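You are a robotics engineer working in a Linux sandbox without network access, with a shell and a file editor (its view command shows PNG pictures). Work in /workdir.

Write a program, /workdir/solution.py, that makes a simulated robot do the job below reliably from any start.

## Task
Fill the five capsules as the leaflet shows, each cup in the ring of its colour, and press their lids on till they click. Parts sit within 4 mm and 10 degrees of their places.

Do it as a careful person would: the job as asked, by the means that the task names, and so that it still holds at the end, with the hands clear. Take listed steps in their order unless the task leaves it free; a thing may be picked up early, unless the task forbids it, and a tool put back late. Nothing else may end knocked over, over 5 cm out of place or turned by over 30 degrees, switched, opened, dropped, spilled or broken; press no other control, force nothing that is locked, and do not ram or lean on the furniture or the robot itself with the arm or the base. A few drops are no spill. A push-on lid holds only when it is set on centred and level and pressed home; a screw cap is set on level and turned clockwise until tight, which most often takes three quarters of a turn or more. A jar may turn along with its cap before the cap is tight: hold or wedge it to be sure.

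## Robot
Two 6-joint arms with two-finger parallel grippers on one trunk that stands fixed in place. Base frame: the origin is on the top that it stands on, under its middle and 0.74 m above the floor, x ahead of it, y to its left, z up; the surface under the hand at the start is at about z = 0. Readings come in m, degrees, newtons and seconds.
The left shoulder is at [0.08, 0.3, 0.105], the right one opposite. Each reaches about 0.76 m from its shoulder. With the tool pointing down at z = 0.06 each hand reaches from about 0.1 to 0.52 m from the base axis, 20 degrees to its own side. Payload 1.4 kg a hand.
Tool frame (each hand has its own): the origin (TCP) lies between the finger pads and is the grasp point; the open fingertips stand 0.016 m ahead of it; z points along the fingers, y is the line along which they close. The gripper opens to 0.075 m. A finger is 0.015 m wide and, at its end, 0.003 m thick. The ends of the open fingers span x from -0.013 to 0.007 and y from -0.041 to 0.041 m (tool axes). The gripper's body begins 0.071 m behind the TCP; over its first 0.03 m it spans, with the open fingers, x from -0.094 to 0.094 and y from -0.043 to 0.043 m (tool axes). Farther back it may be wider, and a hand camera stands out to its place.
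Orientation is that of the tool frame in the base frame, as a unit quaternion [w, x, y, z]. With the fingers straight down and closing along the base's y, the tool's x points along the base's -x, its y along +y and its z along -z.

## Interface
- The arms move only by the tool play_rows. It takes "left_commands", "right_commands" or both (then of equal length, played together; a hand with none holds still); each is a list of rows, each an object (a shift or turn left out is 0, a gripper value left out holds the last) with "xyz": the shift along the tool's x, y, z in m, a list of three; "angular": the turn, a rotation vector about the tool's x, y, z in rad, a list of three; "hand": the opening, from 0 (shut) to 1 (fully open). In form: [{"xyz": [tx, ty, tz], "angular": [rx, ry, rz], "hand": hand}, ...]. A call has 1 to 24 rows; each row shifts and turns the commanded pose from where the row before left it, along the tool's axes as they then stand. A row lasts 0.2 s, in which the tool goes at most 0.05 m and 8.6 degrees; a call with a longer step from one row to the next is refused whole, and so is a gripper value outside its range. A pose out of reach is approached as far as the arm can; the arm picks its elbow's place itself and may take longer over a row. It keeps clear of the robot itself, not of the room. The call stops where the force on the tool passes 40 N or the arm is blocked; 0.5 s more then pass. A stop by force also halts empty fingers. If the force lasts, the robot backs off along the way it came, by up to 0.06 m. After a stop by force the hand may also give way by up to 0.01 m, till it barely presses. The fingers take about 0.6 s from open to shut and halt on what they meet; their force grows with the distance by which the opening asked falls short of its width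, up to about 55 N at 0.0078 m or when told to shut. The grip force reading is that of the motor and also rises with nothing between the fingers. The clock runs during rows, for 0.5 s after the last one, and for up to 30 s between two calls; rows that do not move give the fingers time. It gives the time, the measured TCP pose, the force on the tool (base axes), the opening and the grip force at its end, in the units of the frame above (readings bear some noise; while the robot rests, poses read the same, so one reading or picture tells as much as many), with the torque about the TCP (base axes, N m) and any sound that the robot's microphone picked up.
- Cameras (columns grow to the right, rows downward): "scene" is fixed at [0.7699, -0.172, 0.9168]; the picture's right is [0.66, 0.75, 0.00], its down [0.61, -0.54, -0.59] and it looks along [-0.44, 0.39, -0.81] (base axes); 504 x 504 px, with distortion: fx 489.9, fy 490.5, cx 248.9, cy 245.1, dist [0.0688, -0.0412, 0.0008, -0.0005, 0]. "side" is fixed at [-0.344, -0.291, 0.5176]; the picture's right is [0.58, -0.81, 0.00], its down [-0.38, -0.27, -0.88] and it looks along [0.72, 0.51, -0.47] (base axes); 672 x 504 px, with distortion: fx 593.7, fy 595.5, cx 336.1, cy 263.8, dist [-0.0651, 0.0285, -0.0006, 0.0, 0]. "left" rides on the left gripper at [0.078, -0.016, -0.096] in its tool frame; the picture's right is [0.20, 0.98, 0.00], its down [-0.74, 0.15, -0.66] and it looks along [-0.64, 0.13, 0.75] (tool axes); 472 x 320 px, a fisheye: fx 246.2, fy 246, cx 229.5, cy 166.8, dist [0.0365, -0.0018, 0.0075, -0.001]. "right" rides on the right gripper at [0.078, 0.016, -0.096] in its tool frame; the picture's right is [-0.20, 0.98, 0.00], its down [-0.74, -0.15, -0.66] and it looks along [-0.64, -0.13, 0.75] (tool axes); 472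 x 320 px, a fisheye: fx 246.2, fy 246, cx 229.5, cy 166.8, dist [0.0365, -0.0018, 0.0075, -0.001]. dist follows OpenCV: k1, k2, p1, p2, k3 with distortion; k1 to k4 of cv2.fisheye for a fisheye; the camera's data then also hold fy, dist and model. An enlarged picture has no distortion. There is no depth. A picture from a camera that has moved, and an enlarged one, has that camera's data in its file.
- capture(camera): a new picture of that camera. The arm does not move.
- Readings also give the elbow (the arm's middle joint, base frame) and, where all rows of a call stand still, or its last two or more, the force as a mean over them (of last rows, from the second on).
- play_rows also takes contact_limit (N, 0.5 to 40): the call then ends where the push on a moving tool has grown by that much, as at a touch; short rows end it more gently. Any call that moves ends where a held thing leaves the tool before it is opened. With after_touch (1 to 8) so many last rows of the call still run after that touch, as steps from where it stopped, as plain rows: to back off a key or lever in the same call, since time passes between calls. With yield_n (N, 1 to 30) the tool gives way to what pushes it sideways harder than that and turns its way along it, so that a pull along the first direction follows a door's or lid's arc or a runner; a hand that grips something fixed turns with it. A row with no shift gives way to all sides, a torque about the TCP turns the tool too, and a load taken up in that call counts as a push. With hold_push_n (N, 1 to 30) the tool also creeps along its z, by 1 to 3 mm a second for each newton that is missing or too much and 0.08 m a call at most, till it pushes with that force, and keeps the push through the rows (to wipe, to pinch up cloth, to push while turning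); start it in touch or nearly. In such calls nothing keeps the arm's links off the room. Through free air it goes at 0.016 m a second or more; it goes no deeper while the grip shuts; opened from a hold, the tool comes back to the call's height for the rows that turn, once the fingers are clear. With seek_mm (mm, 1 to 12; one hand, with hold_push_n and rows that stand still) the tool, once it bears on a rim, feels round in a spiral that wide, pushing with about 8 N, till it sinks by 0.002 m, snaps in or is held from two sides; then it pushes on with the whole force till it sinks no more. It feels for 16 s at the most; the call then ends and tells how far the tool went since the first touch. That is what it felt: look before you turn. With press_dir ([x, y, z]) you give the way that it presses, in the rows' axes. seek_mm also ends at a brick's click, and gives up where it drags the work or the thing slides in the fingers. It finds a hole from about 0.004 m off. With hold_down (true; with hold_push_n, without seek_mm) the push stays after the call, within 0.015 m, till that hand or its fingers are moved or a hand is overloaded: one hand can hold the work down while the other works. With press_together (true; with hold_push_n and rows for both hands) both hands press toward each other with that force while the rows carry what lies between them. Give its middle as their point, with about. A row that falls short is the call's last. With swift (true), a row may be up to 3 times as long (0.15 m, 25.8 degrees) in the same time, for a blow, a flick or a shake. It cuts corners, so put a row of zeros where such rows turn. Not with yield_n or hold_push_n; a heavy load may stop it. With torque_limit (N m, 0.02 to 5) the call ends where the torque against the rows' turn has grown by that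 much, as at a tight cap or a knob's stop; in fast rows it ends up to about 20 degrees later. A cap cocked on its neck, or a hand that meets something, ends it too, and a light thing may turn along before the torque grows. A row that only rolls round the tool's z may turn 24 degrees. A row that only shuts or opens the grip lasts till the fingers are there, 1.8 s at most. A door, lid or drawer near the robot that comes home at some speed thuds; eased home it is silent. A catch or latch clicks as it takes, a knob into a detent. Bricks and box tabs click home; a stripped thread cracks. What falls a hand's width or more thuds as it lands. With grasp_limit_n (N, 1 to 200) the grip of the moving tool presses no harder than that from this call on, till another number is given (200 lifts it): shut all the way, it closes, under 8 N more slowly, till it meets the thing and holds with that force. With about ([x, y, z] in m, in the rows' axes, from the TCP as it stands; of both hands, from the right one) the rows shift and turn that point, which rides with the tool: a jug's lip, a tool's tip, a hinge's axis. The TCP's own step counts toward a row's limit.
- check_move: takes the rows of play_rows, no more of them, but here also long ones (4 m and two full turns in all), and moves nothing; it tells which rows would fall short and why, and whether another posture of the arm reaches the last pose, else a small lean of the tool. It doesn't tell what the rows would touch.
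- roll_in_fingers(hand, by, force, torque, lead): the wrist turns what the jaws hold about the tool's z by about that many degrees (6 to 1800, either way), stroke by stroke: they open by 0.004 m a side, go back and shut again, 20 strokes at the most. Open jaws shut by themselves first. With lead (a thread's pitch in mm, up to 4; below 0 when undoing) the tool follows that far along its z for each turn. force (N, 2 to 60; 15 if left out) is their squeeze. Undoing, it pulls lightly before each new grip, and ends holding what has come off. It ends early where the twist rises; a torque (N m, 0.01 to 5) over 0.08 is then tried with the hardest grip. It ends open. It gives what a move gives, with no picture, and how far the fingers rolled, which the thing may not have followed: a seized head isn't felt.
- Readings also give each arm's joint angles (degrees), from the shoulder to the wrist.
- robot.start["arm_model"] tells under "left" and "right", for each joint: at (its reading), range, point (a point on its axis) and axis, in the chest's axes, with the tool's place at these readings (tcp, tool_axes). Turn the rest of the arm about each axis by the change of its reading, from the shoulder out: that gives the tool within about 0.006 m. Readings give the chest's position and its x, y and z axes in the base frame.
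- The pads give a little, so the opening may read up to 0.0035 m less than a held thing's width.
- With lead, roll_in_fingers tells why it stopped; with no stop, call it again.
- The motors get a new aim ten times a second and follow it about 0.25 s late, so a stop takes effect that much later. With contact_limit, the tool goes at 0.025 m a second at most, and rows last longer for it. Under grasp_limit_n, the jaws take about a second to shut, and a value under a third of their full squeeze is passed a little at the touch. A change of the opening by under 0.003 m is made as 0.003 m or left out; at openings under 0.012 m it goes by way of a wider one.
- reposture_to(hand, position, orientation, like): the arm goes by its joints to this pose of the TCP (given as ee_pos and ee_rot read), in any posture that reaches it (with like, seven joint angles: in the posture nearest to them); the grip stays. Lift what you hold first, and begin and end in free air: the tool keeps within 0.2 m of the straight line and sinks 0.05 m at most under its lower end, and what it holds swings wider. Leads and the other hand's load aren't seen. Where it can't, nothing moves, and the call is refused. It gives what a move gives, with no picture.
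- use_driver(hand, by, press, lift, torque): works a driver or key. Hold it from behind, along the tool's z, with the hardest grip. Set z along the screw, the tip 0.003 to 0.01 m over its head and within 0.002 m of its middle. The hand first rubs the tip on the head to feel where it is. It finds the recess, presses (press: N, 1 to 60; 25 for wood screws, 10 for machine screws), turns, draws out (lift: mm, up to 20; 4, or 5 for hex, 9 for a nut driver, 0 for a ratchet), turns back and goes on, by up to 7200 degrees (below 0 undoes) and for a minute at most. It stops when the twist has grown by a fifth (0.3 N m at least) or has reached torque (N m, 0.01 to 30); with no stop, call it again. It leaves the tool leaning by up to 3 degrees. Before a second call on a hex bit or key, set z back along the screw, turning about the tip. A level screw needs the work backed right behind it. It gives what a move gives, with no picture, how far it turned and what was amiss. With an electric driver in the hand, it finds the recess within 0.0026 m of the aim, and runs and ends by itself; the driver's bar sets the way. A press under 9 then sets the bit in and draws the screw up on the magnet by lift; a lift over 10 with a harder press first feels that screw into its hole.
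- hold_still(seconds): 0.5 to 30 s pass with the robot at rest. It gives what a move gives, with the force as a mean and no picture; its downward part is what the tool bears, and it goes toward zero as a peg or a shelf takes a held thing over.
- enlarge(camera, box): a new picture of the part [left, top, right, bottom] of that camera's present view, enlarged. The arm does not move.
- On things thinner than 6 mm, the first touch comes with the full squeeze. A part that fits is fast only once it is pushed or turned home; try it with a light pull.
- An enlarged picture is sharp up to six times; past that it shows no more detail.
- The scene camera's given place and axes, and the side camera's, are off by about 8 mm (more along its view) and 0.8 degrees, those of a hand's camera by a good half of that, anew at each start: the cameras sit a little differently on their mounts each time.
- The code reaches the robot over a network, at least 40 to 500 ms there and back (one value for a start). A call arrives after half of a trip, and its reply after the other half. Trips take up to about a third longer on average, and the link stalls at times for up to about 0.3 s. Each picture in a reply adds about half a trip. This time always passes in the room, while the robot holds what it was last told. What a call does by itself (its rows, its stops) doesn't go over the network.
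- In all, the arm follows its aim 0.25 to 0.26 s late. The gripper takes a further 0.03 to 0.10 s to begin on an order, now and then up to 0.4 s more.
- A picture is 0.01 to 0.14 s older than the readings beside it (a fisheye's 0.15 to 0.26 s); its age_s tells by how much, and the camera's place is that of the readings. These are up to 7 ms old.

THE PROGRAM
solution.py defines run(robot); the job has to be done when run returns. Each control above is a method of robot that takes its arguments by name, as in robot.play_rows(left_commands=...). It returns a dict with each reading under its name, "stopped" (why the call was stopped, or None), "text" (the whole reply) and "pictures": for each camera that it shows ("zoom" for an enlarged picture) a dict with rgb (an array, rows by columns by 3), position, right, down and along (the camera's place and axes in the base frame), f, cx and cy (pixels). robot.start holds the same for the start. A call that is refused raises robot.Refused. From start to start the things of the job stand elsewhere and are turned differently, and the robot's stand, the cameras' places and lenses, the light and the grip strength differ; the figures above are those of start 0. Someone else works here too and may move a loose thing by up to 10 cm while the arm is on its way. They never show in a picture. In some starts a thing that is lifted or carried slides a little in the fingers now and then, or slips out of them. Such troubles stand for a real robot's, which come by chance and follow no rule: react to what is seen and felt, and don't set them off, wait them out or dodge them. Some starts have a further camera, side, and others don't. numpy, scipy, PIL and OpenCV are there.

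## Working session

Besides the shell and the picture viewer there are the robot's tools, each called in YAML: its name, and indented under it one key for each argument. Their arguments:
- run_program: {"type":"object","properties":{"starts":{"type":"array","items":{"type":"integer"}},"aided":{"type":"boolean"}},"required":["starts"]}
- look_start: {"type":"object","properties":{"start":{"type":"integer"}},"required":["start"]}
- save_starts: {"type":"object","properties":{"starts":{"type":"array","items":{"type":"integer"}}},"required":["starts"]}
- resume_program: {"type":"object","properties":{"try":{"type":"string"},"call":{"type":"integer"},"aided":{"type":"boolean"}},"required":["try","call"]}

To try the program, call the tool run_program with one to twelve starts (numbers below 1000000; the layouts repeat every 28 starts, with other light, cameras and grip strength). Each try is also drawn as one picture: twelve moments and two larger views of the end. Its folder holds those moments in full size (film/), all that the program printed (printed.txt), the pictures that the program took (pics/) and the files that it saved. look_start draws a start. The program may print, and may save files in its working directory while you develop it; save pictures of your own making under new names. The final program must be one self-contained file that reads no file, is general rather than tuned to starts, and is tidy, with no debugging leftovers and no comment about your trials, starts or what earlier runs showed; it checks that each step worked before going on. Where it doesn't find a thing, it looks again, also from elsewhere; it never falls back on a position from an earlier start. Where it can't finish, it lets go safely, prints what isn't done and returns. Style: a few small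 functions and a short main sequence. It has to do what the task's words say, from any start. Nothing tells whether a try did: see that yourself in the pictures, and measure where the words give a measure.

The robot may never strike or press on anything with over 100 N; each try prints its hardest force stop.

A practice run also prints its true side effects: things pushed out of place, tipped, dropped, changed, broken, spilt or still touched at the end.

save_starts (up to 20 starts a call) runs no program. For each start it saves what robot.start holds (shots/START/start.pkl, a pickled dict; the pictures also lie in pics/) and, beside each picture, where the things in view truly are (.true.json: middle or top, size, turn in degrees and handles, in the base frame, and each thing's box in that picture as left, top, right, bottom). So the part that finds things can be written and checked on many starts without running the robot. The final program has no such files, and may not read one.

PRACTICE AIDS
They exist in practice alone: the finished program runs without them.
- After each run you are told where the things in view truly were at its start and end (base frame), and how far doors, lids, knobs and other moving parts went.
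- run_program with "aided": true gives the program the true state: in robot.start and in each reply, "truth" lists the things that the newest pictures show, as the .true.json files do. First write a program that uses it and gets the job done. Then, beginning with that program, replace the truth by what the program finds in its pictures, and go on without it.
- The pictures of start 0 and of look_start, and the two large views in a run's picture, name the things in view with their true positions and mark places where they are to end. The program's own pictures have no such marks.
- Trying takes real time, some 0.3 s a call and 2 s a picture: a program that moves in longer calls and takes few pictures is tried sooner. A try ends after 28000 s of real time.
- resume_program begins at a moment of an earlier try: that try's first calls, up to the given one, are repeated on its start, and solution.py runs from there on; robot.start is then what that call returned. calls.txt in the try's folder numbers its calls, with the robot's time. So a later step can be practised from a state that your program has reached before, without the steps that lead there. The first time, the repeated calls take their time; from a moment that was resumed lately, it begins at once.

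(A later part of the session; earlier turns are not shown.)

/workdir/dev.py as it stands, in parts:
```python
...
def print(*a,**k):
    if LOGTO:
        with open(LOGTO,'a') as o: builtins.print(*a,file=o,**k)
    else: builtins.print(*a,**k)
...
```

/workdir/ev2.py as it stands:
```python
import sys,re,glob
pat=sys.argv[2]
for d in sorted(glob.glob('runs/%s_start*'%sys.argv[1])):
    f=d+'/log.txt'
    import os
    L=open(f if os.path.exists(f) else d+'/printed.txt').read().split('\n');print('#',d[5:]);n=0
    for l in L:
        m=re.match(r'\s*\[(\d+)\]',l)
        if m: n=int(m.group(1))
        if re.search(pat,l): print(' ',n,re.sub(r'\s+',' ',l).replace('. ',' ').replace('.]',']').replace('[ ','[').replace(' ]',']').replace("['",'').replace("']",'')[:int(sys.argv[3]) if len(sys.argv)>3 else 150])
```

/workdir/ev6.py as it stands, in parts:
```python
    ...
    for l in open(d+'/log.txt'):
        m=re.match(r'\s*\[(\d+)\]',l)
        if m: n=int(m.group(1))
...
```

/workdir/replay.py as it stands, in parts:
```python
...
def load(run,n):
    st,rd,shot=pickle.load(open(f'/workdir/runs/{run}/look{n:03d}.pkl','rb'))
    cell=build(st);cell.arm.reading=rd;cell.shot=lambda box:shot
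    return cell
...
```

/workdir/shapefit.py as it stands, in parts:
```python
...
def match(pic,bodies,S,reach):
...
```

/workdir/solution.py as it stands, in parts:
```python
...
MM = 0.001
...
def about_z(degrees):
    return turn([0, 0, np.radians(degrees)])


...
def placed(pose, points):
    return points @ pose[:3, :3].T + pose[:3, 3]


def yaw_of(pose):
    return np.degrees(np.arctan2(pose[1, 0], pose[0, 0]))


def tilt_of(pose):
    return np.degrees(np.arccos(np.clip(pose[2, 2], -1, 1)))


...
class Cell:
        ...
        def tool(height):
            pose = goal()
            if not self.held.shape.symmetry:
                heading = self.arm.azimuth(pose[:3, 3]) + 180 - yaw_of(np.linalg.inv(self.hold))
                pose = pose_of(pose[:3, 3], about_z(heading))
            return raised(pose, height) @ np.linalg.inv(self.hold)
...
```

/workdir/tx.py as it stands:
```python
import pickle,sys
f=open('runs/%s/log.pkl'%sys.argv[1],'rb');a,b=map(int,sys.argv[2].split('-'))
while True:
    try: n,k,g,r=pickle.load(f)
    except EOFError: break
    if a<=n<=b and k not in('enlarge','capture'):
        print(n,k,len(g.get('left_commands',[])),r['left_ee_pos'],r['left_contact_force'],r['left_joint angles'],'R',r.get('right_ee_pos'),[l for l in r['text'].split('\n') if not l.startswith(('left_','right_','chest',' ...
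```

```bash
cd /workdir && python3 - <<'E'
import pickle,numpy as np,glob
np.set_printoptions(precision=3,suppress=True,linewidth=200)
for d in sorted(glob.glob('runs/0[23]*_start*')):
    try: f=open(d+'/log.pkl','rb')
    except: continue
    out=[];R=None;best=None
    while True:
        try: n,k,a,r=pickle.load(f)
        except Exception: break
        if 'left_ee_pos' in r and 'right_ee_pos' in r:
            R=r['right_ee_pos']
            if r['left_ee_pos'][1]<-.11 and r['left_ee_pos'][2]<.05: best=(n,r['left_ee_pos'],r['left_joint angles'])
            if 'out of reach' in r['text'] or 'robot itself' in r['text'] or 'other arm' in r['text']:
                out.append((n,r['left_ee_pos'],[l for l in r['text'].split('\n') if 'reach' in l or 'itself' in l]))
    if best or out: print(d[5:],R,best,len(out),out[:1])
E
```

```text
029_start10 [0.3086, -0.2928, 0.1248] (478, [0.1312, -0.1397, 0.0388], [79.5, 34.1, 0.0, 79.4, 49.4, 85.2, -5.0]) 0 []
029_start16 [0.308, -0.2928, 0.1242] (524, [0.1572, -0.1279, 0.0308], [77.3, 37.7, 0.0, 75.0, 55.0, 89.9, -1.4]) 0 []
029_start17 [0.3089, -0.2925, 0.1249] (411, [0.147, -0.1226, 0.0328], [77.3, 34.9, 0.0, 79.2, 52.7, 88.8, 5.8]) 0 []
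029_start18 [0.307, -0.2931, 0.1244] (451, [0.1562, -0.1186, 0.0283], [76.6, 35.2, 0.0, 79.6, 52.6, 86.7, -8.1]) 0 []
029_start20 [0.3088, -0.2962, 0.124] None 2 [(467, [0.446, 0.1703, 0.0962], ['left hand out of reach, approached as far as the arm can: row 1 (row 1: joint 4 at its end (1 is at the shoulder); short by 0.008 m and 3.0 degrees)'])]
029_start23 [0.3807, -0.408, 0.1247] (522, [0.1352, -0.1452, 0.0371], [80.3, 35.3, 0.0, 77.8, 49.5, 91.5, 6.9]) 0 []
029_start24 [0.3893, -0.2181, 0.1227] None 1 [(514, [0.1704, -0.1064, 0.1346], ['left hand out of reach, approached as far as the arm can: row 15 (row 15: the arm would meet the other arm; short by 0.018 m and 3.0 degrees)'])]
029_start6 [0.3078, -0.2937, 0.1236] (473, [0.1391, -0.1281, 0.0343], [78.0, 33.6, 0.0, 81.1, 49.9, 84.6, -4.8]) 0 []
030_start10 [0.3086, -0.2928, 0.1248] (491, [0.1305, -0.1217, 0.0369], [78.5, 30.5, 0.0, 85.5, 47.5, 87.2, 9.1]) 0 []
030_start20 [0.3088, -0.2962, 0.124] (453, [0.1632, -0.1106, 0.032], [75.6, 37.4, 0.0, 75.2, 58.5, 89.3, 0.6]) 2 [(426, [0.4425, 0.1714, 0.0963], ['left hand out of reach, approached as far as the arm can: row 1 (row 1: joint 4 at its end (1 is at the shoulder); short by 0.009 m and 3.0 degrees)'])]
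030_start23 [0.3807, -0.408, 0.1247] (427, [0.137, -0.1459, 0.0386], [80.0, 36.2, 0.0, 75.9, 51.3, 91.7, 7.8]) 0 []
030_start24 [0.3893, -0.218, 0.1227] (488, [0.0557, -0.1242, 0.0429], [89.8, 31.8, 0.0, 81.8, 52.2, 88.6, 2.2]) 5 [(438, [0.1725, -0.1053, 0.1363], ['left hand out of reach, approached as far as the arm can: row 14 (row 14: the arm would meet the other arm; short by 0.004 m and 1.0 degrees)'])]
030_start3 [0.3896, -0.2177, 0.1222] (448, [0.1362, -0.1332, 0.0312], [80.2, 35.6, 0.0, 78.4, 51.5, 91.5, 4.1]) 29 [(405, [0.1727, -0.1086, 0.1357], ['left hand out of reach, approached as far as the arm can: row 14 (row 14: the arm would meet the other arm; short by 0.011 m and 2.0 degrees)'])]
030_start6 [0.3078, -0.2937, 0.1236] (419, [0.1384, -0.1301, 0.0334], [77.5, 34.8, 0.0, 79.4, 51.2, 85.8, 5.7]) 0 []
032_start6 [0.3079, -0.2936, 0.1236] (1298, [0.1382, -0.1288, 0.0347], [77.7, 34.4, 0.0, 79.7, 51.3, 86.9, 8.2]) 0 []
034_start25 [0.2957, -0.4098, 0.1499] (424, [0.1433, -0.1364, 0.0336], [79.4, 36.5, 0.0, 76.4, 52.5, 91.4, 3.7]) 0 []
034_start26 [0.3755, -0.2783, 0.1251] (457, [0.128, -0.1581, 0.0387], [81.8, 36.1, 0.0, 76.4, 48.2, 92.6, 7.4]) 0 []
034_start27 [0.3825, -0.2614, 0.1218] (455, [0.1529, -0.1271, 0.0314], [78.0, 36.8, 0.0, 76.4, 54.1, 90.6, -0.4]) 0 []
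034_start31 [0.3551, -0.2947, 0.1385] (473, [0.1468, -0.1371, 0.0369], [79.0, 36.6, 0.0, 75.5, 53.2, 91.5, 3.5]) 0 []
034_start33 [0.3637, -0.2805, 0.1265] (454, [0.1513, -0.1273, 0.0333], [77.6, 37.1, 0.0, 75.4, 55.2, 89.8, 2.6]) 0 []
```

```bash
cd /workdir && cat hist.py; python3 tx.py 034_start35 448-458; grep -l "leant" runs/*/log.txt runs/*/printed.txt; python3 - <<'E'
import pickle,numpy as np,glob
f=open('runs/034_start35/log.pkl','rb');old=None
while True:
    try: n,k,a,r=pickle.load(f)
    except EOFError: break
    if n>=446 and r.get('truth'):
        T=[(x['centre'],round(x['yaw']),x['tilt']) for x in r['truth'] if 'lid' in x['name'] and (x['centre'][2]>.07 or x['centre'][2]<.0185 or x['tilt']>3)]
        if T and T!=old: print(n,k,T);old=T
        if n>470: break
E
```

```text
import sys,pickle,numpy as np
f=open('runs/%s/log.pkl'%sys.argv[1],'rb');a,b=map(int,sys.argv[2].split('-'))
while True:
    try: n,k,g,r=pickle.load(f)
    except EOFError: break
    if a<=n<=b and k=='play_rows':
        T=r.get('truth') or []
        print(n,'op%.1f'%(r['left_opening']*1e3),(np.array(r['left_ee_pos'])*1e3).round(1).tolist(),'F%.0f'%r['left_contact_force'][2],' | '.join('%s y%d t%d'%((np.array(x['centre'])*1e3).round().astype(int).tolist(),x['yaw'],x['tilt']) for w in sys.argv[3:] for x in T if all(q in x['name'] for q in w.split('_'))))
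449 play_rows 8 [0.1463, -0.0112, 0.027] [0.2, -0.9, -0.5] [73.5, 15.3, 0.0, 109.0, 46.4, 83.9, -15.8] R [0.3777, -0.2663, 0.1266] ['stops so far: 1, the hardest at 40 N']
451 play_rows 2 [0.1465, -0.0111, 0.0271] [1.1, -0.8, 0.2] [73.4, 15.2, 0.0, 109.0, 46.5, 83.8, -15.8] R [0.3777, -0.2662, 0.1266] ['stops so far: 1, the hardest at 40 N']
453 reposture_to 0 [0.1465, -0.0111, 0.0271] [0.2, -0.7, -0.5] [73.4, 15.2, 0.0, 109.0, 46.5, 83.8, -15.8] R [0.3777, -0.2662, 0.1266] ['stops so far: 1, the hardest at 40 N']
454 play_rows 19 [0.2056, 0.0117, 0.1312] [-0.4, -0.9, -1.2] [62.1, 11.2, 0.0, 89.9, 68.8, 84.5, -12.9] R [0.3777, -0.2662, 0.1266] ['stops so far: 1, the hardest at 40 N', 'stopped in row 9 (left hand): the held thing left the tool; the commanded pose is now the measured one']
455 reposture_to 0 [0.2052, 0.0122, 0.1312] [0.2, 0.4, -1.6] [62.0, 11.3, 0.0, 89.9, 69.0, 84.3, -12.9] R [0.3772, -0.2659, 0.1269] ['stops so far: 1, the hardest at 40 N']
456 play_rows 2 [0.2048, 0.0119, 0.1313] [-0.7, 0.2, -1.5] [62.1, 11.3, 0.0, 89.9, 69.0, 84.4, -12.9] R [0.3772, -0.2659, 0.1269] ['stops so far: 1, the hardest at 40 N']
457 reposture_to 0 [0.2046, 0.0118, 0.1313] [-0.6, -0.6, -0.2] [62.2, 11.2, 0.0, 89.9, 69.0, 84.4, -12.9] R [0.3772, -0.2659, 0.1269] ['stops so far: 1, the hardest at 40 N']
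458 play_rows 6 [0.208, 0.0195, 0.1285] [0.5, 0.1, -0.1] [61.5, 11.5, 0.0, 90.3, 69.9, 85.3, -13.3] R [0.3772, -0.2659, 0.1269] ['stops so far: 1, the hardest at 40 N']
runs/034_start26/log.txt
runs/034_start27/log.txt
runs/034_start31/log.txt
runs/034_start33/log.txt
runs/034_start35/log.txt
454 play_rows [([0.108, 0.143, 0.018], -23, 151)]
455 reposture_to [([0.107, 0.15, 0.013], -25, 180)]
```

```bash
cd /workdir && python3 - <<'E'
import pickle,numpy as np,glob
tot=0
for d in sorted(glob.glob('runs/0[123]*_start*')):
    try: f=open(d+'/log.pkl','rb')
    except: continue
    prev=None;lifts=0;ev=[];last=None
    while True:
        try: n,k,a,r=pickle.load(f)
        except Exception: break
        if k=='play_rows':
            c=a['left_commands']
            if len(c)==2 and c[0].get('hand')==0 and a.get('grasp_limit_n') in(15,4): lifts+=1
            if 'left the tool' in r['text']:
                T=r.get('truth') or []
                ch=[(x['name'][-12:],x['centre'],x['tilt']) for x in T if last and not any(y['name']==x['name'] and np.abs(np.array(x['centre'])-y['centre']).max()<.0015 for y in last) and 'holder' not in x['name']]
                ev.append((n,len(c),r['stopped'][:40],prev['left_ee_pos'],r['left_ee_pos'],ch[:3]))
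        if 'left_ee_pos' in r: prev=r
        if r.get('truth'): last=r['truth']
    tot+=lifts
    if lifts>8 or ev: print(d[5:],lifts,*ev)
print(tot)
E
```

```text
029_start10 12
029_start16 17
029_start17 15
029_start18 16
029_start20 15
029_start23 16
029_start24 10
029_start6 15
030_start10 15
030_start20 16 (308, 18, 'stopped in row 7 (left hand): the held t', [0.2461, -0.0227, 0.0273], [0.2667, -0.0026, 0.1322], [('star eraser', [0.246, -0.054, 0.014], 0)])
030_start23 15
030_start24 15
030_start3 15
030_start6 15
031_start6 22
032_start6 39
033_start6 32
034_start25 15
034_start26 15
034_start27 15
034_start31 15
034_start33 15
034_start35 15 (454, 19, 'stopped in row 9 (left hand): the held t', [0.1465, -0.0111, 0.0271], [0.2056, 0.0117, 0.1312], [(' capsule lid', [0.108, 0.143, 0.018], 151)])
390
```

```bash
cd /workdir && python3 hist.py 034_start26 322-337 car blue_cup; echo; python3 hist.py 034_start31 300-311 car blue_cup; echo; python3 hist.py 034_start33 286-297 die pink_cup; echo; python3 hist.py 034_start27 250-263 die pink_cup; echo;  python3 hist.py 034_start27 320-340 star red_cup; python3 - <<'E'
import pickle
f=open('runs/034_start26/log.pkl','rb')
while True:
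    n,k,a,r=pickle.load(f)
    if n==334: print([x for x in r['truth'] if 'car' in x['name']]);break
E
```

```text
322 op12.6 [505.9, 217.4, 42.3] F-0 [505, 226, 14] y-134 t0 | [341, 71, 43] y172 t0
325 op12.6 [335.3, 48.9, 138.2] F1 [342, 73, 113] y-135 t4 | [341, 71, 43] y172 t0
327 op12.6 [335.2, 47.2, 95.2] F0 [342, 71, 70] y-135 t4 | [341, 71, 43] y172 t0
329 op12.6 [334.9, 47.2, 70.0] F-0 [342, 71, 45] y-135 t4 | [341, 71, 43] y172 t0
331 op12.6 [334.7, 47.1, 70.1] F-0 [342, 71, 45] y-135 t4 | [341, 71, 43] y172 t0
332 op12.6 [334.7, 47.1, 70.2] F-1 [342, 71, 45] y-135 t4 | [341, 71, 43] y172 t0
333 op12.6 [334.8, 47.0, 70.2] F-1 [342, 71, 45] y-135 t4 | [341, 71, 43] y172 t0
334 op16.6 [334.7, 46.9, 70.2] F0 [339, 68, 39] y-135 t0 | [341, 71, 43] y172 t0
335 op16.6 [334.0, 48.4, 76.3] F-0 [339, 68, 39] y-135 t0 | [341, 71, 43] y172 t0
336 op16.6 [334.1, 48.1, 100.7] F0 [339, 68, 39] y-135 t0 | [341, 71, 43] y172 t0
337 op16.6 [368.2, 28.0, 123.6] F-1 [339, 68, 39] y-135 t0 | [341, 71, 43] y172 t0

300 op12.5 [339.3, 61.5, 90.7] F0 [341, 71, 69] y-134 t3 | [342, 72, 43] y172 t0
301 op12.5 [339.2, 61.4, 90.7] F-1 [341, 71, 69] y-134 t3 | [342, 72, 43] y172 t0
302 op12.5 [340.6, 63.0, 91.1] F1 [342, 72, 69] y-134 t3 | [342, 72, 43] y172 t0
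304 op12.5 [340.1, 62.1, 64.4] F-1 [341, 72, 42] y-135 t3 | [342, 72, 43] y172 t0
306 op12.5 [340.1, 62.2, 64.5] F0 [341, 72, 43] y-135 t3 | [342, 72, 43] y172 t0
307 op12.5 [340.2, 62.2, 64.5] F1 [341, 72, 43] y-135 t3 | [342, 72, 43] y172 t0
308 op12.5 [340.2, 62.2, 64.6] F-0 [341, 72, 43] y-135 t3 | [342, 72, 43] y172 t0
309 op15.4 [340.1, 62.0, 64.7] F0 [340, 70, 39] y-135 t0 | [342, 72, 43] y172 t0
310 op15.4 [341.4, 61.2, 73.2] F0 [340, 70, 39] y-135 t0 | [342, 72, 43] y172 t0
311 op15.4 [341.7, 61.2, 97.7] F-0 [340, 70, 39] y-135 t0 | [342, 72, 43] y172 t0

287 op17.3 [387.1, 122.5, 88.3] F0 [389, 120, 70] y-136 t0 | [389, 119, 43] y-177 t0
289 op17.3 [386.8, 121.4, 67.2] F1 [389, 120, 50] y-136 t0 | [389, 119, 43] y-177 t0
291 op17.6 [387.3, 122.3, 67.4] F1 [389, 120, 50] y-136 t0 | [389, 119, 43] y-177 t0
292 op17.6 [387.3, 122.3, 67.4] F1 [389, 120, 50] y-136 t0 | [389, 119, 43] y-177 t0
293 op17.6 [387.2, 122.3, 67.4] F0 [389, 120, 50] y-136 t0 | [389, 119, 43] y-177 t0
294 op20.5 [386.9, 121.8, 67.5] F1 [387, 122, 40] y-136 t0 | [389, 119, 43] y-177 t0
295 op20.5 [386.5, 123.0, 74.7] F-0 [387, 122, 40] y-136 t0 | [389, 119, 43] y-177 t0
296 op20.5 [386.2, 123.3, 98.5] F-0 [387, 122, 40] y-136 t0 | [389, 119, 43] y-177 t0
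297 op20.5 [421.6, 102.6, 121.3] F-1 [387, 122, 40] y-136 t0 | [389, 119, 43] y-177 t0

251 op17.4 [389.0, 121.7, 128.2] F0 [390, 119, 111] y-133 t1 | [389, 120, 43] y-164 t0
253 op17.4 [386.7, 122.7, 88.5] F-0 [389, 120, 71] y-134 t1 | [389, 120, 43] y-164 t0
255 op17.4 [385.5, 122.7, 67.0] F-0 [388, 120, 50] y-134 t2 | [389, 120, 43] y-164 t0
257 op17.6 [385.4, 122.5, 67.1] F0 [388, 120, 50] y-134 t2 | [389, 120, 43] y-164 t0
258 op17.6 [385.4, 122.5, 67.2] F-0 [388, 120, 50] y-134 t2 | [389, 120, 43] y-164 t0
259 op17.6 [385.4, 122.5, 67.2] F-0 [388, 120, 50] y-134 t2 | [389, 120, 43] y-164 t0
260 op20.7 [385.4, 122.5, 67.3] F0 [389, 122, 40] y-135 t0 | [389, 119, 43] y-165 t0
261 op20.7 [384.7, 122.9, 77.6] F-0 [389, 122, 40] y-135 t0 | [389, 119, 43] y-165 t0
262 op20.7 [384.1, 123.7, 103.8] F1 [389, 122, 40] y-135 t0 | [389, 119, 43] y-165 t0
263 op20.7 [423.3, 102.9, 121.7] F-1 [389, 122, 40] y-135 t0 | [389, 119, 43] y-165 t0

320 op35.9 [238.6, -37.2, 32.4] F-0 [241, -41, 14] y-135 t0 | [369, 186, 43] y-162 t0
321 op35.9 [238.8, -38.2, 32.7] F0 [241, -41, 14] y-135 t0 | [369, 186, 43] y-162 t0
323 op23.5 [239.2, -38.0, 32.8] F-0 [240, -42, 14] y-135 t1 | [369, 186, 43] y-162 t0
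326 op23.5 [366.9, 190.3, 125.9] F-1 [366, 185, 111] y-136 t1 | [369, 186, 43] y-162 t0
328 op23.5 [370.5, 189.7, 82.3] F-1 [370, 186, 67] y-136 t1 | [369, 186, 43] y-162 t0
330 op23.5 [371.6, 189.2, 73.5] F-0 [372, 185, 58] y-136 t1 | [369, 186, 43] y-162 t0
332 op23.5 [369.6, 190.2, 73.2] F0 [369, 186, 58] y-135 t1 | [369, 186, 43] y-162 t0
334 op24.0 [369.7, 190.0, 73.3] F-0 [369, 186, 58] y-135 t1 | [369, 186, 43] y-162 t0
335 op24.0 [369.7, 190.0, 73.4] F-1 [369, 186, 58] y-135 t1 | [369, 186, 43] y-162 t0
336 op24.0 [369.8, 190.0, 73.5] F0 [369, 185, 59] y-135 t1 | [369, 186, 43] y-162 t0
337 op27.9 [369.4, 189.5, 73.5] F-1 [369, 185, 38] y-136 t0 | [372, 188, 43] y-165 t0
338 op27.9 [369.2, 189.8, 82.5] F-1 [369, 185, 39] y-136 t0 | [372, 188, 43] y-165 t0
339 op27.9 [369.6, 190.3, 107.5] F0 [369, 185, 39] y-136 t0 | [372, 188, 43] y-165 t0
340 op27.9 [406.1, 175.1, 118.1] F1 [369, 185, 39] y-136 t0 | [372, 188, 43] y-165 t0
[{'name': 'toy car', 'centre': [0.339, 0.068, 0.039], 'size': [0.025, 0.015, 0.016], 'yaw': -135.0, 'tilt': 0, 'foot_top_z': [0.031, 0.047]}]
```

```bash
cd /workdir && python3 - <<'E'
import pickle,numpy as np
f=open('runs/034_start27/log.pkl','rb');old=None
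while True:
    try:n,k,a,r=pickle.load(f)
    except EOFError: break
    T=r.get('truth') or []
    g=lambda *w:next(([*(np.array(x['centre'][:2])*1e3).round().astype(int).tolist(),x['yaw']] for x in T if all(q in x['name'] for q in w)),None)
    s=(g('holder'),g('red','cup'),g('star'),g('blue','cup'),g('green','cup'))
    if n>330 and all(s) and s!=old: print(n,k,s);old=s
E
python3 ev2.py 034 "release (star|ball)" 140 | head -20
```

```text
331 enlarge ([368, 141, -135.0], [369, 186, -162.0], [372, 185, -136.0], [342, 72, 175.0], [437, 167, -154.0])
332 play_rows ([368, 141, -135.0], [369, 186, -162.0], [369, 186, -135.0], [342, 72, 175.0], [437, 167, -154.0])
336 play_rows ([368, 141, -135.0], [369, 186, -162.0], [369, 185, -135.0], [342, 72, 175.0], [437, 167, -154.0])
337 play_rows ([368, 141, -135.0], [372, 188, -165.0], [369, 185, -136.0], [342, 72, 175.0], [437, 167, -154.0])
429 play_rows ([368, 141, -135.0], [372, 188, -165.0], [369, 185, -136.0], [342, 72, 175.0], [438, 167, -154.0])
441 play_rows ([368, 142, -135.0], [372, 188, -165.0], [369, 185, -136.0], [342, 72, 175.0], [437, 167, -154.0])
442 reposture_to ([368, 142, -135.0], [372, 188, -165.0], [369, 185, -136.0], [342, 72, 175.0], [438, 167, -154.0])
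512 play_rows ([368, 142, -135.0], [372, 188, -165.0], [369, 185, -136.0], [342, 72, 175.0], [437, 167, -154.0])
522 play_rows ([368, 142, -135.0], [372, 188, -165.0], [369, 185, -136.0], [341, 72, 175.0], [437, 167, -154.0])
523 play_rows ([367, 142, -135.0], [372, 188, -165.0], [369, 186, -136.0], [341, 72, 175.0], [437, 167, -154.0])
525 play_rows ([367, 142, -135.0], [372, 188, -165.0], [369, 186, -136.0], [342, 72, 175.0], [437, 167, -154.0])
563 play_rows ([367, 142, -135.0], [371, 188, -165.0], [369, 186, -136.0], [342, 72, 175.0], [437, 167, -154.0])
564 play_rows ([367, 142, -135.0], [371, 188, -165.0], [368, 186, -136.0], [341, 72, 175.0], [437, 167, -154.0])
565 play_rows ([367, 142, -135.0], [370, 188, -165.0], [368, 186, -136.0], [341, 72, 175.0], [437, 167, -154.0])
566 play_rows ([367, 142, -135.0], [370, 188, -165.0], [367, 186, -136.0], [341, 72, 175.0], [437, 167, -154.0])
568 play_rows ([367, 142, -135.0], [370, 188, -165.0], [368, 186, -136.0], [341, 72, 175.0], [437, 167, -154.0])
603 play_rows ([367, 142, -135.0], [370, 188, -165.0], [367, 186, -136.0], [341, 72, 175.0], [437, 167, -154.0])
604 play_rows ([367, 142, -135.0], [370, 188, -165.0], [367, 186, -136.0], [341, 72, 175.0], [437, 168, -154.0])
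# 034_start25
  316  release star est [0.8 -0.5 20.7 -0.1 -0.2 0.3] true [371 185 59] y-135 t0
  364  release ball est [1 -0.7 23.9 -0.1 -0.2 -0] true [321 139 68] y-170 t1
# 034_start26
  361  release star est [0.6 0.6 20.3 0.2 -0.2 -0.2] true [370 186 59] y-136 t1
  396  release ball est [0.1 -0.1 20.3 0.1 0.2 -0] true [320 139 64] y-173 t1
# 034_start27
  336  release star est [-1 0.3 20.1 0 0.5 0.5] true [369 185 59] y-135 t1
  384  release ball est [0.9 -0.7 20.3 -0 -0.1 -0] true [322 138 64] y-166 t0
# 034_start31
  351  release star est [0.5 -0.4 22.2 -0.1 -0.1 -0] true [370 185 61] y-135 t1
  400  release ball est [0.3 -0.4 22.3 0.2 0 0] true [320 139 66] y-165 t7
# 034_start33
  351  release star est [-0.6 -0.3 22.3 0.1 0.2 -0] true [370 186 61] y-135 t1
  386  release ball est [0.6 -0.5 26.5 -0.3 -0.3 -0] true [321 139 69] y-167 t1
# 034_start35
  317  release star est [0.5 0.1 20 -0 -0.2 -0.2] true [371 187 58] y-136 t1
  347  release ball est [-0.9 0.4 18.4 0.3 0.4 -0] true [321 140 62] y-168 t1
```

```bash
cd /workdir && python3 ev3.py 030 | cut -c1-125; ls runs | sed 's/_start.*//' | uniq -c | tr '\n' ' '; ls old
```

```text
duck
  030_10  230 est(+0.1,+0.3,15.2) y-0 | held (+0,-1) z58 y+0 t1    | after (+0,-1) z42 y-1 t0    | insp (-0.6,-1.5) y-0 m1.00
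  030_20  229 est(-0.8,+0.4,14.6) y+0 | held (-3,-1) z58 y-3 t6    | after (-4,+1) z42 y-3 t0    | insp (-3.9,-0.5) y-3 m1.00
  030_23  230 est(+0.8,+0.4,16.6) y+0 | held (+1,-1) z61 y+1 t11   | after (-2,+1) z42 y-1 t0    | insp (-2.8,+1.7) y+0 m1.00
  030_24  246 est(+0.3,-0.8,15.6) y-0 | held (-1,-2) z59 y+0 t1    | after (-1,-2) z42 y+0 t0    | insp (-2.1,-2.9) y+0 m1.00
  030_3   227 est(+0.3,+0.3,13.7) y-1 | held (+1,+0) z57 y+0 t2    | after (+1,+0) z42 y-1 t0    | insp (+0.0,-0.7) y-0 m1.00
  030_6   231 est(+0.1,+0.2,15.6) y+0 | held (+0,+0) z59 y-1 t1    | after (+0,+0) z42 y-1 t0    | insp (-0.6,-1.4) y+0 m1.00
die
  030_10  260 est(+0.6,-1.0,10.2) y-0 | held (+0,-1) z50 y+0 t1    | after (+0,-1) z40 y+0 t0    | insp (+0.7,-1.0) y+2 m1.00
  030_20  260 est(+0.5,+0.0,10.1) y+0 | held (+0,+0) z50 y+1 t1    | after (+1,+0) z40 y+1 t0    | insp (+0.9,+0.2) y+1 m1.00
  030_23  262 est(+0.9,-0.3,11.7) y+1 | held (+0,+0) z52 y+1 t1    | after (+0,+0) z40 y+1 t0    | insp (+1.1,-0.2) y+1 m1.00
  030_24  281 est(-0.6,-1.0,10.7) y-0 | held (-1,+0) z51 y+0 t1    | after (-1,+0) z40 y+0 t0    | insp (-0.0,-0.1) y-1 m1.00
  030_3   260 est(+0.3,-0.9,10.9) y-0 | held (+0,+0) z51 y+0 t1    | after (+0,+0) z40 y+1 t0    | insp (+0.1,-0.3) y-2 m1.00
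  030_6   257 est(-0.0,+0.1,9.7) y+0 | held (-1,+1) z50 y+0 t1    | after (-1,+0) z40 y+0 t0    | insp (+0.0,-0.3) y+1 m1.00
car
  030_10  292 est(+0.1,-0.2,5.3) y-1 | held (+0,+0) z45 y-1 t1    | after (+2,+3) z39 y-2 t0    | insp (+3.3,+2.0) y-1 m1.00
  030_20  287 est(+0.5,-0.5,4.3) y-0 | held (+0,-1) z44 y+0 t1    | after (+1,-1) z39 y+0 t0    | insp (+1.1,-0.3) y-2 m1.00
  030_23  292 est(-0.4,-0.8,3.4) y-0 | held (-1,-1) z43 y+0 t0    | after (-1,+0) z39 y+0 t0    | insp (+0.1,-0.4) y+1 m1.00
  030_24  320 est(+0.0,+0.0,3.7) y+0 | held (+0,+1) z43 y+0 t1    | after (+0,+1) z39 y+0 t0    | insp (+0.2,+0.3) y+1 m1.00
  030_3   287 est(+0.4,-0.1,4.4) y-0 | held (+1,+0) z44 y+0 t1    | after (+0,+1) z39 y+0 t0    | insp (+0.5,+0.6) y+0 m1.00
  030_6   283 est(+0.6,-0.6,4.7) y-0 | held (+0,-1) z45 y+0 t2    | after (+0,-1) z39 y+1 t0    | insp (+0.5,-1.4) y+0 m1.00
star
  030_10  322 est(-0.8,+0.8,20.8) y+0 | held (-1,+1) z59 y+0 t0    | after (-1,+2) z39 y+6 t0    | insp (-0.6,+1.5) y+6 m1.00
  030_20  334 est(+0.4,+1.0,20.8) y+0 | held (-1,+1) z59 y+0 t0    | after (-1,+1) z39 y-4 t0    | insp (-0.3,+1.6) y-4 m1.00
  030_23  319 est(+0.6,-0.4,21.2) y+0 | held (+0,+0) z59 y+0 t0    | after (+1,-1) z39 y+1 t0    | insp (+0.5,-0.7) y+1 m1.00
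  030_24  347 est(-0.8,-0.2,20.7) y+0 | held (+0,-1) z59 y-1 t0    | after (+0,-1) z39 y+0 t0    | insp (-0.9,+0.2) y+0 m1.00
  030_3   317 est(+0.6,+0.2,21.9) y+1 | held (+2,+0) z60 y+2 t0    | after (+2,+0) z39 y+2 t0    | insp (+0.5,+0.6) y+2 m1.00
  030_6   315 est(-0.2,+0.2,20.7) y+0 | held (+0,+0) z59 y+1 t0    | after (+0,-1) z39 y+1 t0    | insp (+0.6,-0.5) y+0 m1.00
ball
  030_10  363 est(+0.4,+0.2,19.6) y+0 | held (-2,+2) z63 y+0 t1    | after (+0,+1) z42 y+0 t0    | insp (+0.1,+0.3) y-0 m1.00
  030_20  365 est(-0.3,-0.2,18.7) y+0 | held (-2,+1) z62 y+0 t0    | after (-2,+0) z42 y+0 t0    | insp (-0.6,-0.7) y-0 m1.00
  030_23  359 est(+0.4,-0.1,20.5) y+0 | held (+1,+0) z64 y+0 t2    | after (+0,-1) z42 y+0 t0    | insp (-0.3,-0.7) y+0 m1.00
  030_24  378 est(+0.9,+0.8,19.8) y+0 | held (+0,+1) z63 y+0 t1    | after (+0,+1) z42 y+0 t0    | insp (+0.2,+0.6) y+0 m1.00
  030_3   352 est(+0.6,+0.2,21.1) y+0 | held (+1,+0) z64 y+0 t1    | after (+1,+0) z42 y+0 t0    | insp (+0.6,-0.1) y-0 m1.00
  030_6   346 est(-0.7,-0.5,19.6) y+0 | held (-1,+0) z63 y+0 t1    | after (-2,+1) z42 y+0 t0    | insp (-2.0,+0.2) y-0 m1.00
      1 003       1 004       1 005       1 006       8 007       3 008       1 009       1 010       1 011       1 012       1 013       1 014       2 015       1 016       1 017       1 018       1 019       1 020       1 021       1 022       1 023       1 024       8 025       1 026       1 027       1 028       8 029       6 030       1 031       1 032       1 033       6 034 col.py
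dev_b.py
dev_c.py
dev_d.py
m1.py
m2.py
main_c.py
main_exp033.py
main_lids.py
main_toys.py
p1_a.py
p1_b.py
p1_d.py
p1_vision_c.py
p2_a.py
p2_arm_c.py
p2_b.py
p2_d.py
p3_a.py
p3_b.py
p3_d.py
p3_e.py
p3_job_c.py
t1.py
t2.py
t3.py
```

```bash
cd /workdir && cat > ev7.py <<'E'
# clearance between opened fingers and the cup's mouth at each toy release
import sys,re,glob,pickle,numpy as np
import solution as S
from solution import *
import builtins;print=builtins.print
C=dict(duck='green',die='pink',car='blue',star='red',ball='yellow')
def gap(tool,opening,cup):
    P=[]
    for side in(-1,1):
        for up in np.arange(0,24,.25):
            back=-5.4-19.6*up/24;th=2.5+4.3*up/24
            P+=[(x,side*(opening/2+.24+th),16-up) for x in(7,back)]
    W=(placed(tool,np.array(P)*MM)-cup)/MM;W=W[W[:,2]<29]
    return (18.72-np.hypot(W[:,0],W[:,1]).max(),29-W[:,2].min()) if len(W) else (9,0)
R={k:[] for k in C}
for d in sorted(sum((glob.glob('runs/%s_*'%a) for a in sys.argv[1].split(',')),[])):
    L=open(d+'/log.txt').read().split('\n');log={}
    f=open(d+'/log.pkl','rb')
    while True:
        try:n,k,a,r=pickle.load(f);log[n]=r
        except EOFError:break
    for i,l in enumerate(L):
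        m=re.match(r'\s+release (duck|die|car|star|ball)',l)
        if not m: continue
        t=m.group(1);nx=next(int(re.match(r'\s*\[(\d+)\]',q).group(1)) for q in L[i:] if ' look ' in q)
        g=[int(re.match(r'\s*\[(\d+)\]',q).group(1)) for q in L[i:i+5] if '] grip' in q][-1]
        st=pickle.loads(pickle.load(open(d+'/look%03d.pkl'%nx,'rb'))[0]);tool=st['arm']['seen_at'][-1]
        cup=next(x for x in st['things'] if x['name']==C[t]+' cup')['pose'][:3,3]
        tr=lambda n,*w:next((np.r_[np.array(x['centre'][:2])*1e3,x['yaw'],x['tilt']] for x in log[n].get('truth') or [] if all(q in x['name'] for q in w)),np.full(4,np.nan))
        o0,o1=log[g-1]['left_opening']*1e3,log[g]['left_opening']*1e3
        dt=tr(g,t)-tr(g-1,t);dc=tr(g,C[t],'cup')-tr(g-1,C[t],'cup');ax=about_z(yaw_of(tool))[:2,:2]
        R[t].append('%-7s lean %2.0f op %.1f>%.1f gap %+.1f>%+.1f depth %4.1f | toy moved x%+.1f y%+.1f t%d cup %+d,%+d y%+d'%(d[5:].replace('start',''),tilt_of(tool@np.diag([1,-1,-1,1])),o0,o1,gap(tool,o0,cup)[0],*gap(tool,o1,cup),*(dt[:2]@ax),np.nan_to_num(tr(g-1,t)[3]),*np.nan_to_num(dc[:3])))
for t in R:
    print(t);[print('  ',x) for x in R[t]]
E
export OMP_NUM_THREADS=1; python3 ev7.py 030,034
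```

```text
duck
   030_10  lean 20 op 17.4>21.3 gap +2.7>+1.0 depth  9.7 | toy moved x+0.0 y+0.0 t1 cup +0,+0 y+0
   030_20  lean 20 op 17.3>20.4 gap +1.6>+0.3 depth  7.2 | toy moved x+0.0 y-1.4 t5 cup +0,+0 y+0
   030_23  lean 20 op 17.8>21.7 gap +3.1>+1.3 depth  7.4 | toy moved x+0.7 y-2.1 t11 cup +0,+0 y-1
   030_24  lean 20 op 17.4>21.3 gap +2.7>+1.0 depth  7.5 | toy moved x+0.0 y+0.0 t1 cup +0,+0 y+0
   030_3   lean 19 op 17.1>20.3 gap +2.4>+1.1 depth 10.2 | toy moved x-0.7 y+0.7 t2 cup +0,+0 y+0
   030_6   lean 20 op 17.2>21.2 gap +3.2>+1.5 depth  7.3 | toy moved x+0.0 y+0.0 t1 cup +0,+0 y+1
   034_25  lean 20 op 17.3>20.2 gap +3.0>+1.7 depth  7.7 | toy moved x+0.0 y+1.4 t2 cup +0,+0 y+1
   034_26  lean 20 op 17.2>19.8 gap +3.5>+2.4 depth  5.3 | toy moved x+0.7 y+0.7 t1 cup +0,+0 y+0
   034_27  lean 20 op 17.4>21.3 gap +3.6>+2.0 depth  7.9 | toy moved x-0.0 y+1.4 t3 cup -1,+0 y+0
   034_31  lean 20 op 17.4>21.3 gap +2.9>+1.3 depth  7.7 | toy moved x+0.0 y+0.0 t0 cup +0,+0 y+0
   034_33  lean 20 op 17.3>20.5 gap +3.2>+1.9 depth  9.2 | toy moved x+0.0 y+0.0 t1 cup +0,+0 y+0
   034_35  lean 20 op 17.4>21.5 gap +1.0>-0.7 depth 10.4 | toy moved x-0.7 y+0.7 t2 cup +0,+1 y+4
die
   030_10  lean 20 op 17.7>20.8 gap +3.3>+2.0 depth  6.8 | toy moved x+0.0 y+0.0 t1 cup +0,-1 y+0
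   030_20  lean 20 op 17.8>21.6 gap +2.8>+1.1 depth  8.3 | toy moved x-0.7 y-0.7 t1 cup +0,+0 y-1
   030_23  lean 20 op 17.8>21.8 gap +3.6>+1.8 depth  5.4 | toy moved x+0.0 y+0.0 t1 cup +0,+0 y+0
   030_24  lean 20 op 17.8>21.8 gap +3.2>+1.4 depth  6.1 | toy moved x+0.0 y+0.0 t1 cup +0,+0 y+0
   030_3   lean 20 op 17.8>21.7 gap +3.4>+1.7 depth  6.4 | toy moved x+0.0 y+0.0 t1 cup +0,+0 y+0
   030_6   lean 20 op 17.8>21.8 gap +3.1>+1.3 depth  7.8 | toy moved x+0.0 y+0.0 t1 cup +0,+0 y+0
   034_25  lean 20 op 17.7>20.7 gap +4.0>+2.7 depth  6.2 | toy moved x+0.0 y+0.0 t0 cup +0,+0 y+0
   034_26  lean 20 op 17.8>21.8 gap +1.9>+0.2 depth  7.9 | toy moved x+0.0 y+0.0 t1 cup +0,+1 y-2
   034_27  lean 20 op 17.6>20.7 gap +2.6>+1.4 depth  7.0 | toy moved x+0.7 y-2.1 t2 cup +0,-1 y-1
   034_31  lean 20 op 17.6>21.6 gap +2.2>+0.6 depth  7.5 | toy moved x+0.7 y-0.7 t0 cup +0,+0 y+1
   034_33  lean 20 op 17.6>20.5 gap +3.2>+1.9 depth  6.7 | toy moved x+2.8 y+0.0 t0 cup +0,+0 y+0
   034_35  lean 21 op 17.8>21.5 gap +3.5>+1.9 depth  6.3 | toy moved x+0.0 y+0.0 t1 cup +0,+0 y+0
car
   030_10  lean 20 op 11.2>15.1 gap +5.2>+3.8 depth  9.6 | toy moved x-3.6 y-0.6 t1 cup +0,+0 y+0
   030_20  lean 20 op 12.5>15.6 gap +2.8>+1.7 depth 13.9 | toy moved x-0.7 y+0.7 t1 cup +0,+0 y+0
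   030_23  lean 20 op 12.5>16.6 gap +4.1>+2.5 depth 12.5 | toy moved x+0.0 y+0.0 t0 cup +0,+0 y+0
   030_24  lean 20 op 12.5>16.5 gap +3.3>+1.7 depth 14.1 | toy moved x+0.0 y+0.0 t1 cup +0,+0 y+1
   030_3   lean 20 op 10.9>14.0 gap +4.1>+3.1 depth 10.8 | toy moved x-0.0 y-1.4 t1 cup +0,+0 y+0
   030_6   lean 20 op 12.5>16.6 gap +3.9>+2.2 depth 11.9 | toy moved x+0.0 y+0.0 t2 cup +0,+0 y+0
   034_25  lean 21 op 12.4>16.6 gap +4.1>+2.5 depth 11.5 | toy moved x+0.0 y+0.0 t0 cup +0,+0 y+0
   034_26  lean 20 op 12.6>16.6 gap +3.7>+2.2 depth 11.1 | toy moved x+4.2 y-0.0 t4 cup +0,+0 y+0
   034_27  lean 21 op 12.5>15.8 gap +2.9>+1.8 depth 13.1 | toy moved x-0.7 y+0.7 t1 cup +0,+0 y+0
   034_31  lean 20 op 12.5>15.4 gap +4.0>+2.8 depth 13.3 | toy moved x+2.1 y+0.7 t3 cup +0,+0 y+0
   034_33  lean 20 op 12.6>16.6 gap +4.5>+3.0 depth 11.2 | toy moved x-0.0 y-1.4 t0 cup +0,+0 y+0
   034_35  lean 21 op 12.6>16.6 gap +4.3>+2.8 depth 11.7 | toy moved x+1.4 y+0.0 t1 cup +0,+0 y+0
star
   030_10  lean 19 op 23.9>27.8 gap +9.0>+9.0 depth  0.0 | toy moved x+1.7 y-1.0 t0 cup +1,+0 y+3
   030_20  lean 20 op 24.0>27.8 gap +4.5>+2.8 depth  0.1 | toy moved x+0.5 y+0.9 t0 cup +2,+0 y+0
   030_23  lean 20 op 24.0>28.0 gap +9.0>+9.0 depth  0.0 | toy moved x-1.3 y-0.4 t0 cup +1,-1 y-3
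   030_24  lean 20 op 24.0>27.9 gap +9.0>+9.0 depth  0.0 | toy moved x+0.0 y+0.0 t0 cup +0,+1 y+1
   030_3   lean 20 op 23.8>28.0 gap +9.0>+9.0 depth  0.0 | toy moved x+0.0 y+0.0 t0 cup +0,+0 y+0
   030_6   lean 20 op 23.9>26.9 gap +1.8>+0.4 depth  0.5 | toy moved x-0.9 y+0.5 t0 cup +0,+0 y-2
   034_25  lean 20 op 23.9>26.9 gap +1.6>+0.2 depth  0.3 | toy moved x+0.0 y+0.0 t0 cup +0,+1 y+5
   034_26  lean 20 op 24.0>28.0 gap +0.9>-1.0 depth  0.4 | toy moved x+0.0 y+0.0 t1 cup +1,+1 y+6
   034_27  lean 20 op 24.0>27.9 gap +2.4>+0.5 depth  0.3 | toy moved x+0.0 y+0.0 t1 cup +3,+2 y-3
   034_31  lean 20 op 24.0>27.9 gap +9.0>+9.0 depth  0.0 | toy moved x-0.5 y-0.9 t1 cup +0,+0 y+0
   034_33  lean 20 op 23.8>27.0 gap +9.0>+9.0 depth  0.0 | toy moved x+0.4 y+0.9 t1 cup +0,+0 y+0
   034_35  lean 20 op 24.1>28.1 gap +1.1>-0.8 depth  0.6 | toy moved x-0.9 y+0.4 t1 cup +2,-1 y+5
ball
   030_10  lean 20 op 22.9>26.0 gap +2.3>+0.9 depth  1.7 | toy moved x-0.3 y-1.4 t1 cup +1,-1 y+1
   030_20  lean 25 op 23.0>26.9 gap +2.6>+0.8 depth  0.8 | toy moved x+0.3 y+1.4 t0 cup +1,-1 y-2
   030_23  lean 20 op 23.0>27.0 gap +9.0>+9.0 depth  0.0 | toy moved x+0.3 y+1.4 t2 cup +0,+0 y+0
   030_24  lean 23 op 22.9>26.8 gap +9.0>+9.0 depth  0.0 | toy moved x+0.0 y+0.0 t1 cup +0,+0 y+0
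   030_3   lean 19 op 22.7>25.9 gap +2.9>+1.4 depth  1.3 | toy moved x+0.0 y+0.0 t1 cup +0,+0 y+1
   030_6   lean 19 op 23.0>26.9 gap +1.4>-0.4 depth  1.9 | toy moved x+0.8 y+0.5 t1 cup +0,-1 y-5
   034_25  lean 21 op 23.0>26.9 gap +9.0>+9.0 depth  0.0 | toy moved x+0.0 y+0.0 t1 cup +0,+0 y+0
   034_26  lean 19 op 22.9>25.9 gap +3.1>+1.7 depth  1.1 | toy moved x-0.5 y+0.8 t1 cup +1,-1 y-4
   034_27  lean 23 op 22.9>26.0 gap +3.8>+2.3 depth  0.6 | toy moved x+0.0 y+0.0 t0 cup +0,+0 y+1
   034_31  lean 20 op 22.7>26.6 gap +9.0>+9.0 depth  0.0 | toy moved x+0.3 y+1.4 t7 cup +0,-1 y+0
   034_33  lean 23 op 23.0>27.0 gap +9.0>+9.0 depth  0.0 | toy moved x-0.9 y-0.5 t1 cup +0,+0 y+0
   034_35  lean 25 op 22.9>25.9 gap +2.4>+1.1 depth  2.3 | toy moved x+0.0 y+0.0 t1 cup +1,-2 y-4
```

```bash
cd /workdir && cat old/main_toys.py; for r in 026 027 028 031; do echo "## $r"; head -c 1800 runs/${r}_*/printed.txt; done
```

```text
VERBOSE=True
def set_toy(cell,colour):
    toy,cup=cell.toys[colour],cell.cups[colour]
    def goal():
        yaw=yaw_of(toy.pose)
        if toy.shape.symmetry: yaw+=wrapped(cell.holder_yaw()-yaw,toy.shape.symmetry)
        return pose_of(cup.position+(0,0,CUP_FLOOR),about_z(yaw))
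    cell.pick(toy,goal())
    tool=cell.carry(goal,0.028)
    save(cell,'above '+colour)
    cell.arm.settle(tool(toy.shape.drop*MM),0.8*MM);cell.look()
    tip=placed(cell.arm.pose,np.array([.0008,0,.016]))
    print('   toy above floor',(toy.position-goal()[:3,3])*1e3,'tip below mouth %.1f'%((cup.position[2]+.029-tip[2])*1e3),'F',cell.arm.reading['left_contact_force'])
    cell.arm.grip(cell.arm.opening+0.0035);cell.held=None;cell.things.remove(toy);cell.look()
    cell.arm.go(raised(cell.arm.pose,0.035),pace=0.012)
    cell.arm.grip(0.06)
    az=cell.arm.azimuth(cup.position)
    cell.arm.go(cell.arm.within_reach(pose_of(cup.position+about_z(az)@[0.04,0,0.09],hand_axes(az,0))))
    cell.look();cell.things.append(toy);toy.pose=goal()
    cell.things.sort(key=order.index)
def run(robot):
    global order
    cell=restore(robot,'009_start1',209);order=list(cell.things)
    cell.arm.go(pose_of([.39,.15,.115],hand_axes(-25,15)));cell.look();cell.measure_backlash();print(np.degrees(cell.arm.backlash).round(2).tolist())
    for c in LEAFLET:
        set_toy(cell,c);save(cell,c+' toy')
## 026
time: 1055.2
left_ee_pos: [0.4362, 0.1673, 0.0802]
left_ee_rot: [0.118, 0.198, 0.972, -0.034]
left_contact_force: [-0.4, 0.1, 1.5]
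left_ft_torque: [-0.04, -0.04, -0.05]
left_opening: 0.0478
left_grip_force: 17.5
left_joint angles: [19.0, 25.1, 0.0, 83.2, 57.7, 88.0, -3.7]
left_elbow: [0.185, 0.2569, 0.344]
right_ee_pos: [0.3072, -0.2932, 0.1254]
right_ee_rot: [-0.002, 0.004, 1.0, 0.008]
right_contact_force: [-0.5, -0.4, 0.2]
right_ft_torque: [-0.02, -0.01, 0.01]
right_opening: 0.0751
right_grip_force: 0.1
right_joint angles: [0.7, 4.2, 0.0, 100.2, 75.7, 89.1, 1.2]
right_elbow: [0.0989, -0.2991, 0.368]
left joints allow a turn about the tool's z of: [120.0, -120.0]
chest position: [-0.0, -0.0, 0.1051]
chest axes: [[1.0, 0.0, 0.0], [0.0, 1.0, 0.0], [0.0, 0.0, 1.0]]
before green cup [437. 167.  43.] y-163 t2; clear lid [437. 172.  70.] y-81 t2; clear lid [388. 143.  55.] y-61 t53
[-1.2, 0.7, 0.0] [0.4363, 0.1671, 0.0805]
held green cup [437. 167.  43.] y-163 t2; clear lid [438. 172.  70.] y-81 t2; clear lid [388. 143.  55.] y-61 t53
time: 1060.4
left_ee_pos: [0.4363, 0.1669, 0.0806]
left_ee_rot: [0.118, 0.198, 0.972, -0.033]
left_contact_force: [-0.3, 0.7, 0.0]
left_mean force: [-0.41, 0.16, -0.44]
left_ft_torque: [-0.03, -0.05, 0.03]
left_opening: 0.056
left_grip_force: 0.4
left_joint angles: [19.1, 25.1, 0.0, 83.2, 57.7, 88.0, -3.7]
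left_elbow: [0.185, 0.2569, 0.344]
right_ee_pos: [0.3072, -0.2932, 0.1254]
right_ee_rot: [-0.002, 0.004, 1.0, 0.008]
right_contact_force: [0.3, -0.4, 0.0]
right_mean force: [-0.15, 0.04, -0.15]
right_ft_torque: [-0.04, 0.02, -0.02]
right_opening: 0.0751
right_grip_force: 0.1
right_joint angles: [0.7, 4.2, 0.0, 100.2, 75.7, 89.1, 1.2]
right_elbow: [0.0989, -0.2991, 0.368]
left joints allow a turn about the tool's z of: [120.0, -120.0]
chest po## 027
{'ee_pos': [0.3863, 0.1143, 0.0733], 'contact_force': [-0.7, 0.1, -0.8], 'opening': 0.0174, 'grip_force': 15.3}
before pink cup [390. 120.  43.] y171 t0; toy die [389. 119.  51.] y-135 t1
{'ee_pos': [0.3859, 0.1138, 0.0734], 'contact_force': [0.9, -0.2, -0.4], 'opening': 0.0215, 'grip_force': 0.0}
opened pink cup [390. 120.  43.] y172 t0; toy die [395. 124.  40.] y-126 t0
## 028
{'ee_pos': [0.3864, 0.1143, 0.0733], 'contact_force': [-0.3, 0.0, -0.8], 'opening': 0.0174, 'grip_force': 15.0}
before pink cup [390. 120.  43.] y171 t0; toy die [389. 119.  51.] y-135 t1
{'ee_pos': [0.3861, 0.1136, 0.0734], 'contact_force': [-0.9, 0.7, -0.2], 'opening': 0.0177, 'grip_force': 6.9}
eased 6 pink cup [390. 120.  43.] y171 t0; toy die [389. 119.  51.] y-135 t1
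{'ee_pos': [0.3863, 0.1138, 0.0735], 'contact_force': [-0.2, 0.5, -0.2], 'opening': 0.0177, 'grip_force': 7.3}
eased 3 pink cup [390. 120.  43.] y171 t0; toy die [389. 119.  51.] y-135 t1
{'ee_pos': [0.3864, 0.114, 0.0735], 'contact_force': [-0.6, 0.8, 0.3], 'opening': 0.0177, 'grip_force': 5.9}
eased 1 pink cup [390. 120.  43.] y171 t0; toy die [389. 119.  51.] y-135 t1
{'ee_pos': [0.3865, 0.1141, 0.0735], 'contact_force': [-0.2, 0.1, 0.0], 'opening': 0.0209, 'grip_force': 0.1}
opened pink cup [390. 120.  43.] y171 t0; toy die [389. 120.  40.] y-135 t0
## 031
duck f15 y+1.4 z20.7 | grip [1 0 2 1 7] F13.6 op17.2 | press [0 0 1 1 4] F12 dz-1.5
duck f4 y+1.9 z20.7 | grip [-1 -1  4 10 17] F7.8 op17.9 | press [-1 -1  3 10 17] F10 dz-1.6
duck f15 y+0.1 z22.5 | grip [0 0 0 0 0] F13.5 op17.2 | press [-1  0  0  0  0] F11 dz-0.3
duck f4 y-0.2 z21.2 | grip [-1  0  0  1  0] F5.4 op17.4 | press [-1  0  0  1  0] F9 dz-1.2
duck f15 y-1.6 z22.1 | grip [-2  2  2  1  6] F13.1 op17.2 | press [-3  2  1  1  3] F13 dz-2.4
duck f4 y-1.6 z20.9 | grip [-2  2  1  1  3] F5.5 op17.3 | press [-2  1  0  1  1] F10 dz-0.8
duck f15 y+0.1 z20.4 | grip [0 1 0 0 0] F13.2 op17.0 | press [0 1 0 0 0] F11 dz-0.5
duck f4 y+0.8 z20.7 | grip [0 0 1 0 2] F5.0 op17.3 | press [0 0 0 0 1] F10 dz-0.8
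duck f15 y-1.0 z21.0 | grip [-1  1  0  1  1] F13.1 op17.2 | press [-1  1  0  1  1] F11 dz-0.5
duck f4 y-0.7 z21.0 | grip [-1  1  1  1  6] F5.7 op17.4 | press [-1  1  1  1  4] F10 dz-1.1
car f15 y-0.3 | grip [0 0 0 0 0] F17.5,5.3 op12.0 | up [-1  0  5  0  0] | drop [ 0  0 -5  0  0]
car f4 y+0.3 | grip [ 0 -1  0  0  1] F5.5,5.4 op11.6 | up [ 1 -1  5  0  1] | drop [ 0  0 -5  0 -1]
car f15 y-1.3 | grip [-1  1  1  1  1] F16.4,5.1 op12.0 | up [-1  1  7  1  1] | drop [-1  0 -7  0 -1]
car f4 y-1.3 | grip [0 1 0 0 2] F5.4,6.2 op12.5 | up [-1  1  3  0  2] | drop [ 0  0 -3  0 -2]
car f15 y+0.8 | grip [ 1  0  1 -2  1] F13.3,5.3 op12.2 | up [ 0  0  5 -2  1] | drop [ 0  0 -5  0 -1]
car f4 y+1.1 | grip [ 2 -1  0 -1  0] F6.4,5.5 op12.4 | up [ 1 -1  4 -1  1] | drop [ 0  0 -4  0 -1]
car f15 y-0.1 | grip [0 0 0 0 1] F14.4,6.0 op12.1 | up [-1  0  5  0  1] | drop [ 0  0 -5  0 -1]
car f4 y-0.1 | grip [ 1  0  0 -1  1] F6.7,5.5 op12.4 | up [ 0  0  6 -1  0] | drop [ 0  0 -6  0  0]
car f15 y-0.7 | grip [0 0 0 1 2] F21.2,21.0 op11.0 | up [1 0 5 1 2] | drop [ 0  0 -5 -1 -2]
car f4 y-0.6 | grip [0 0 0 1 
```

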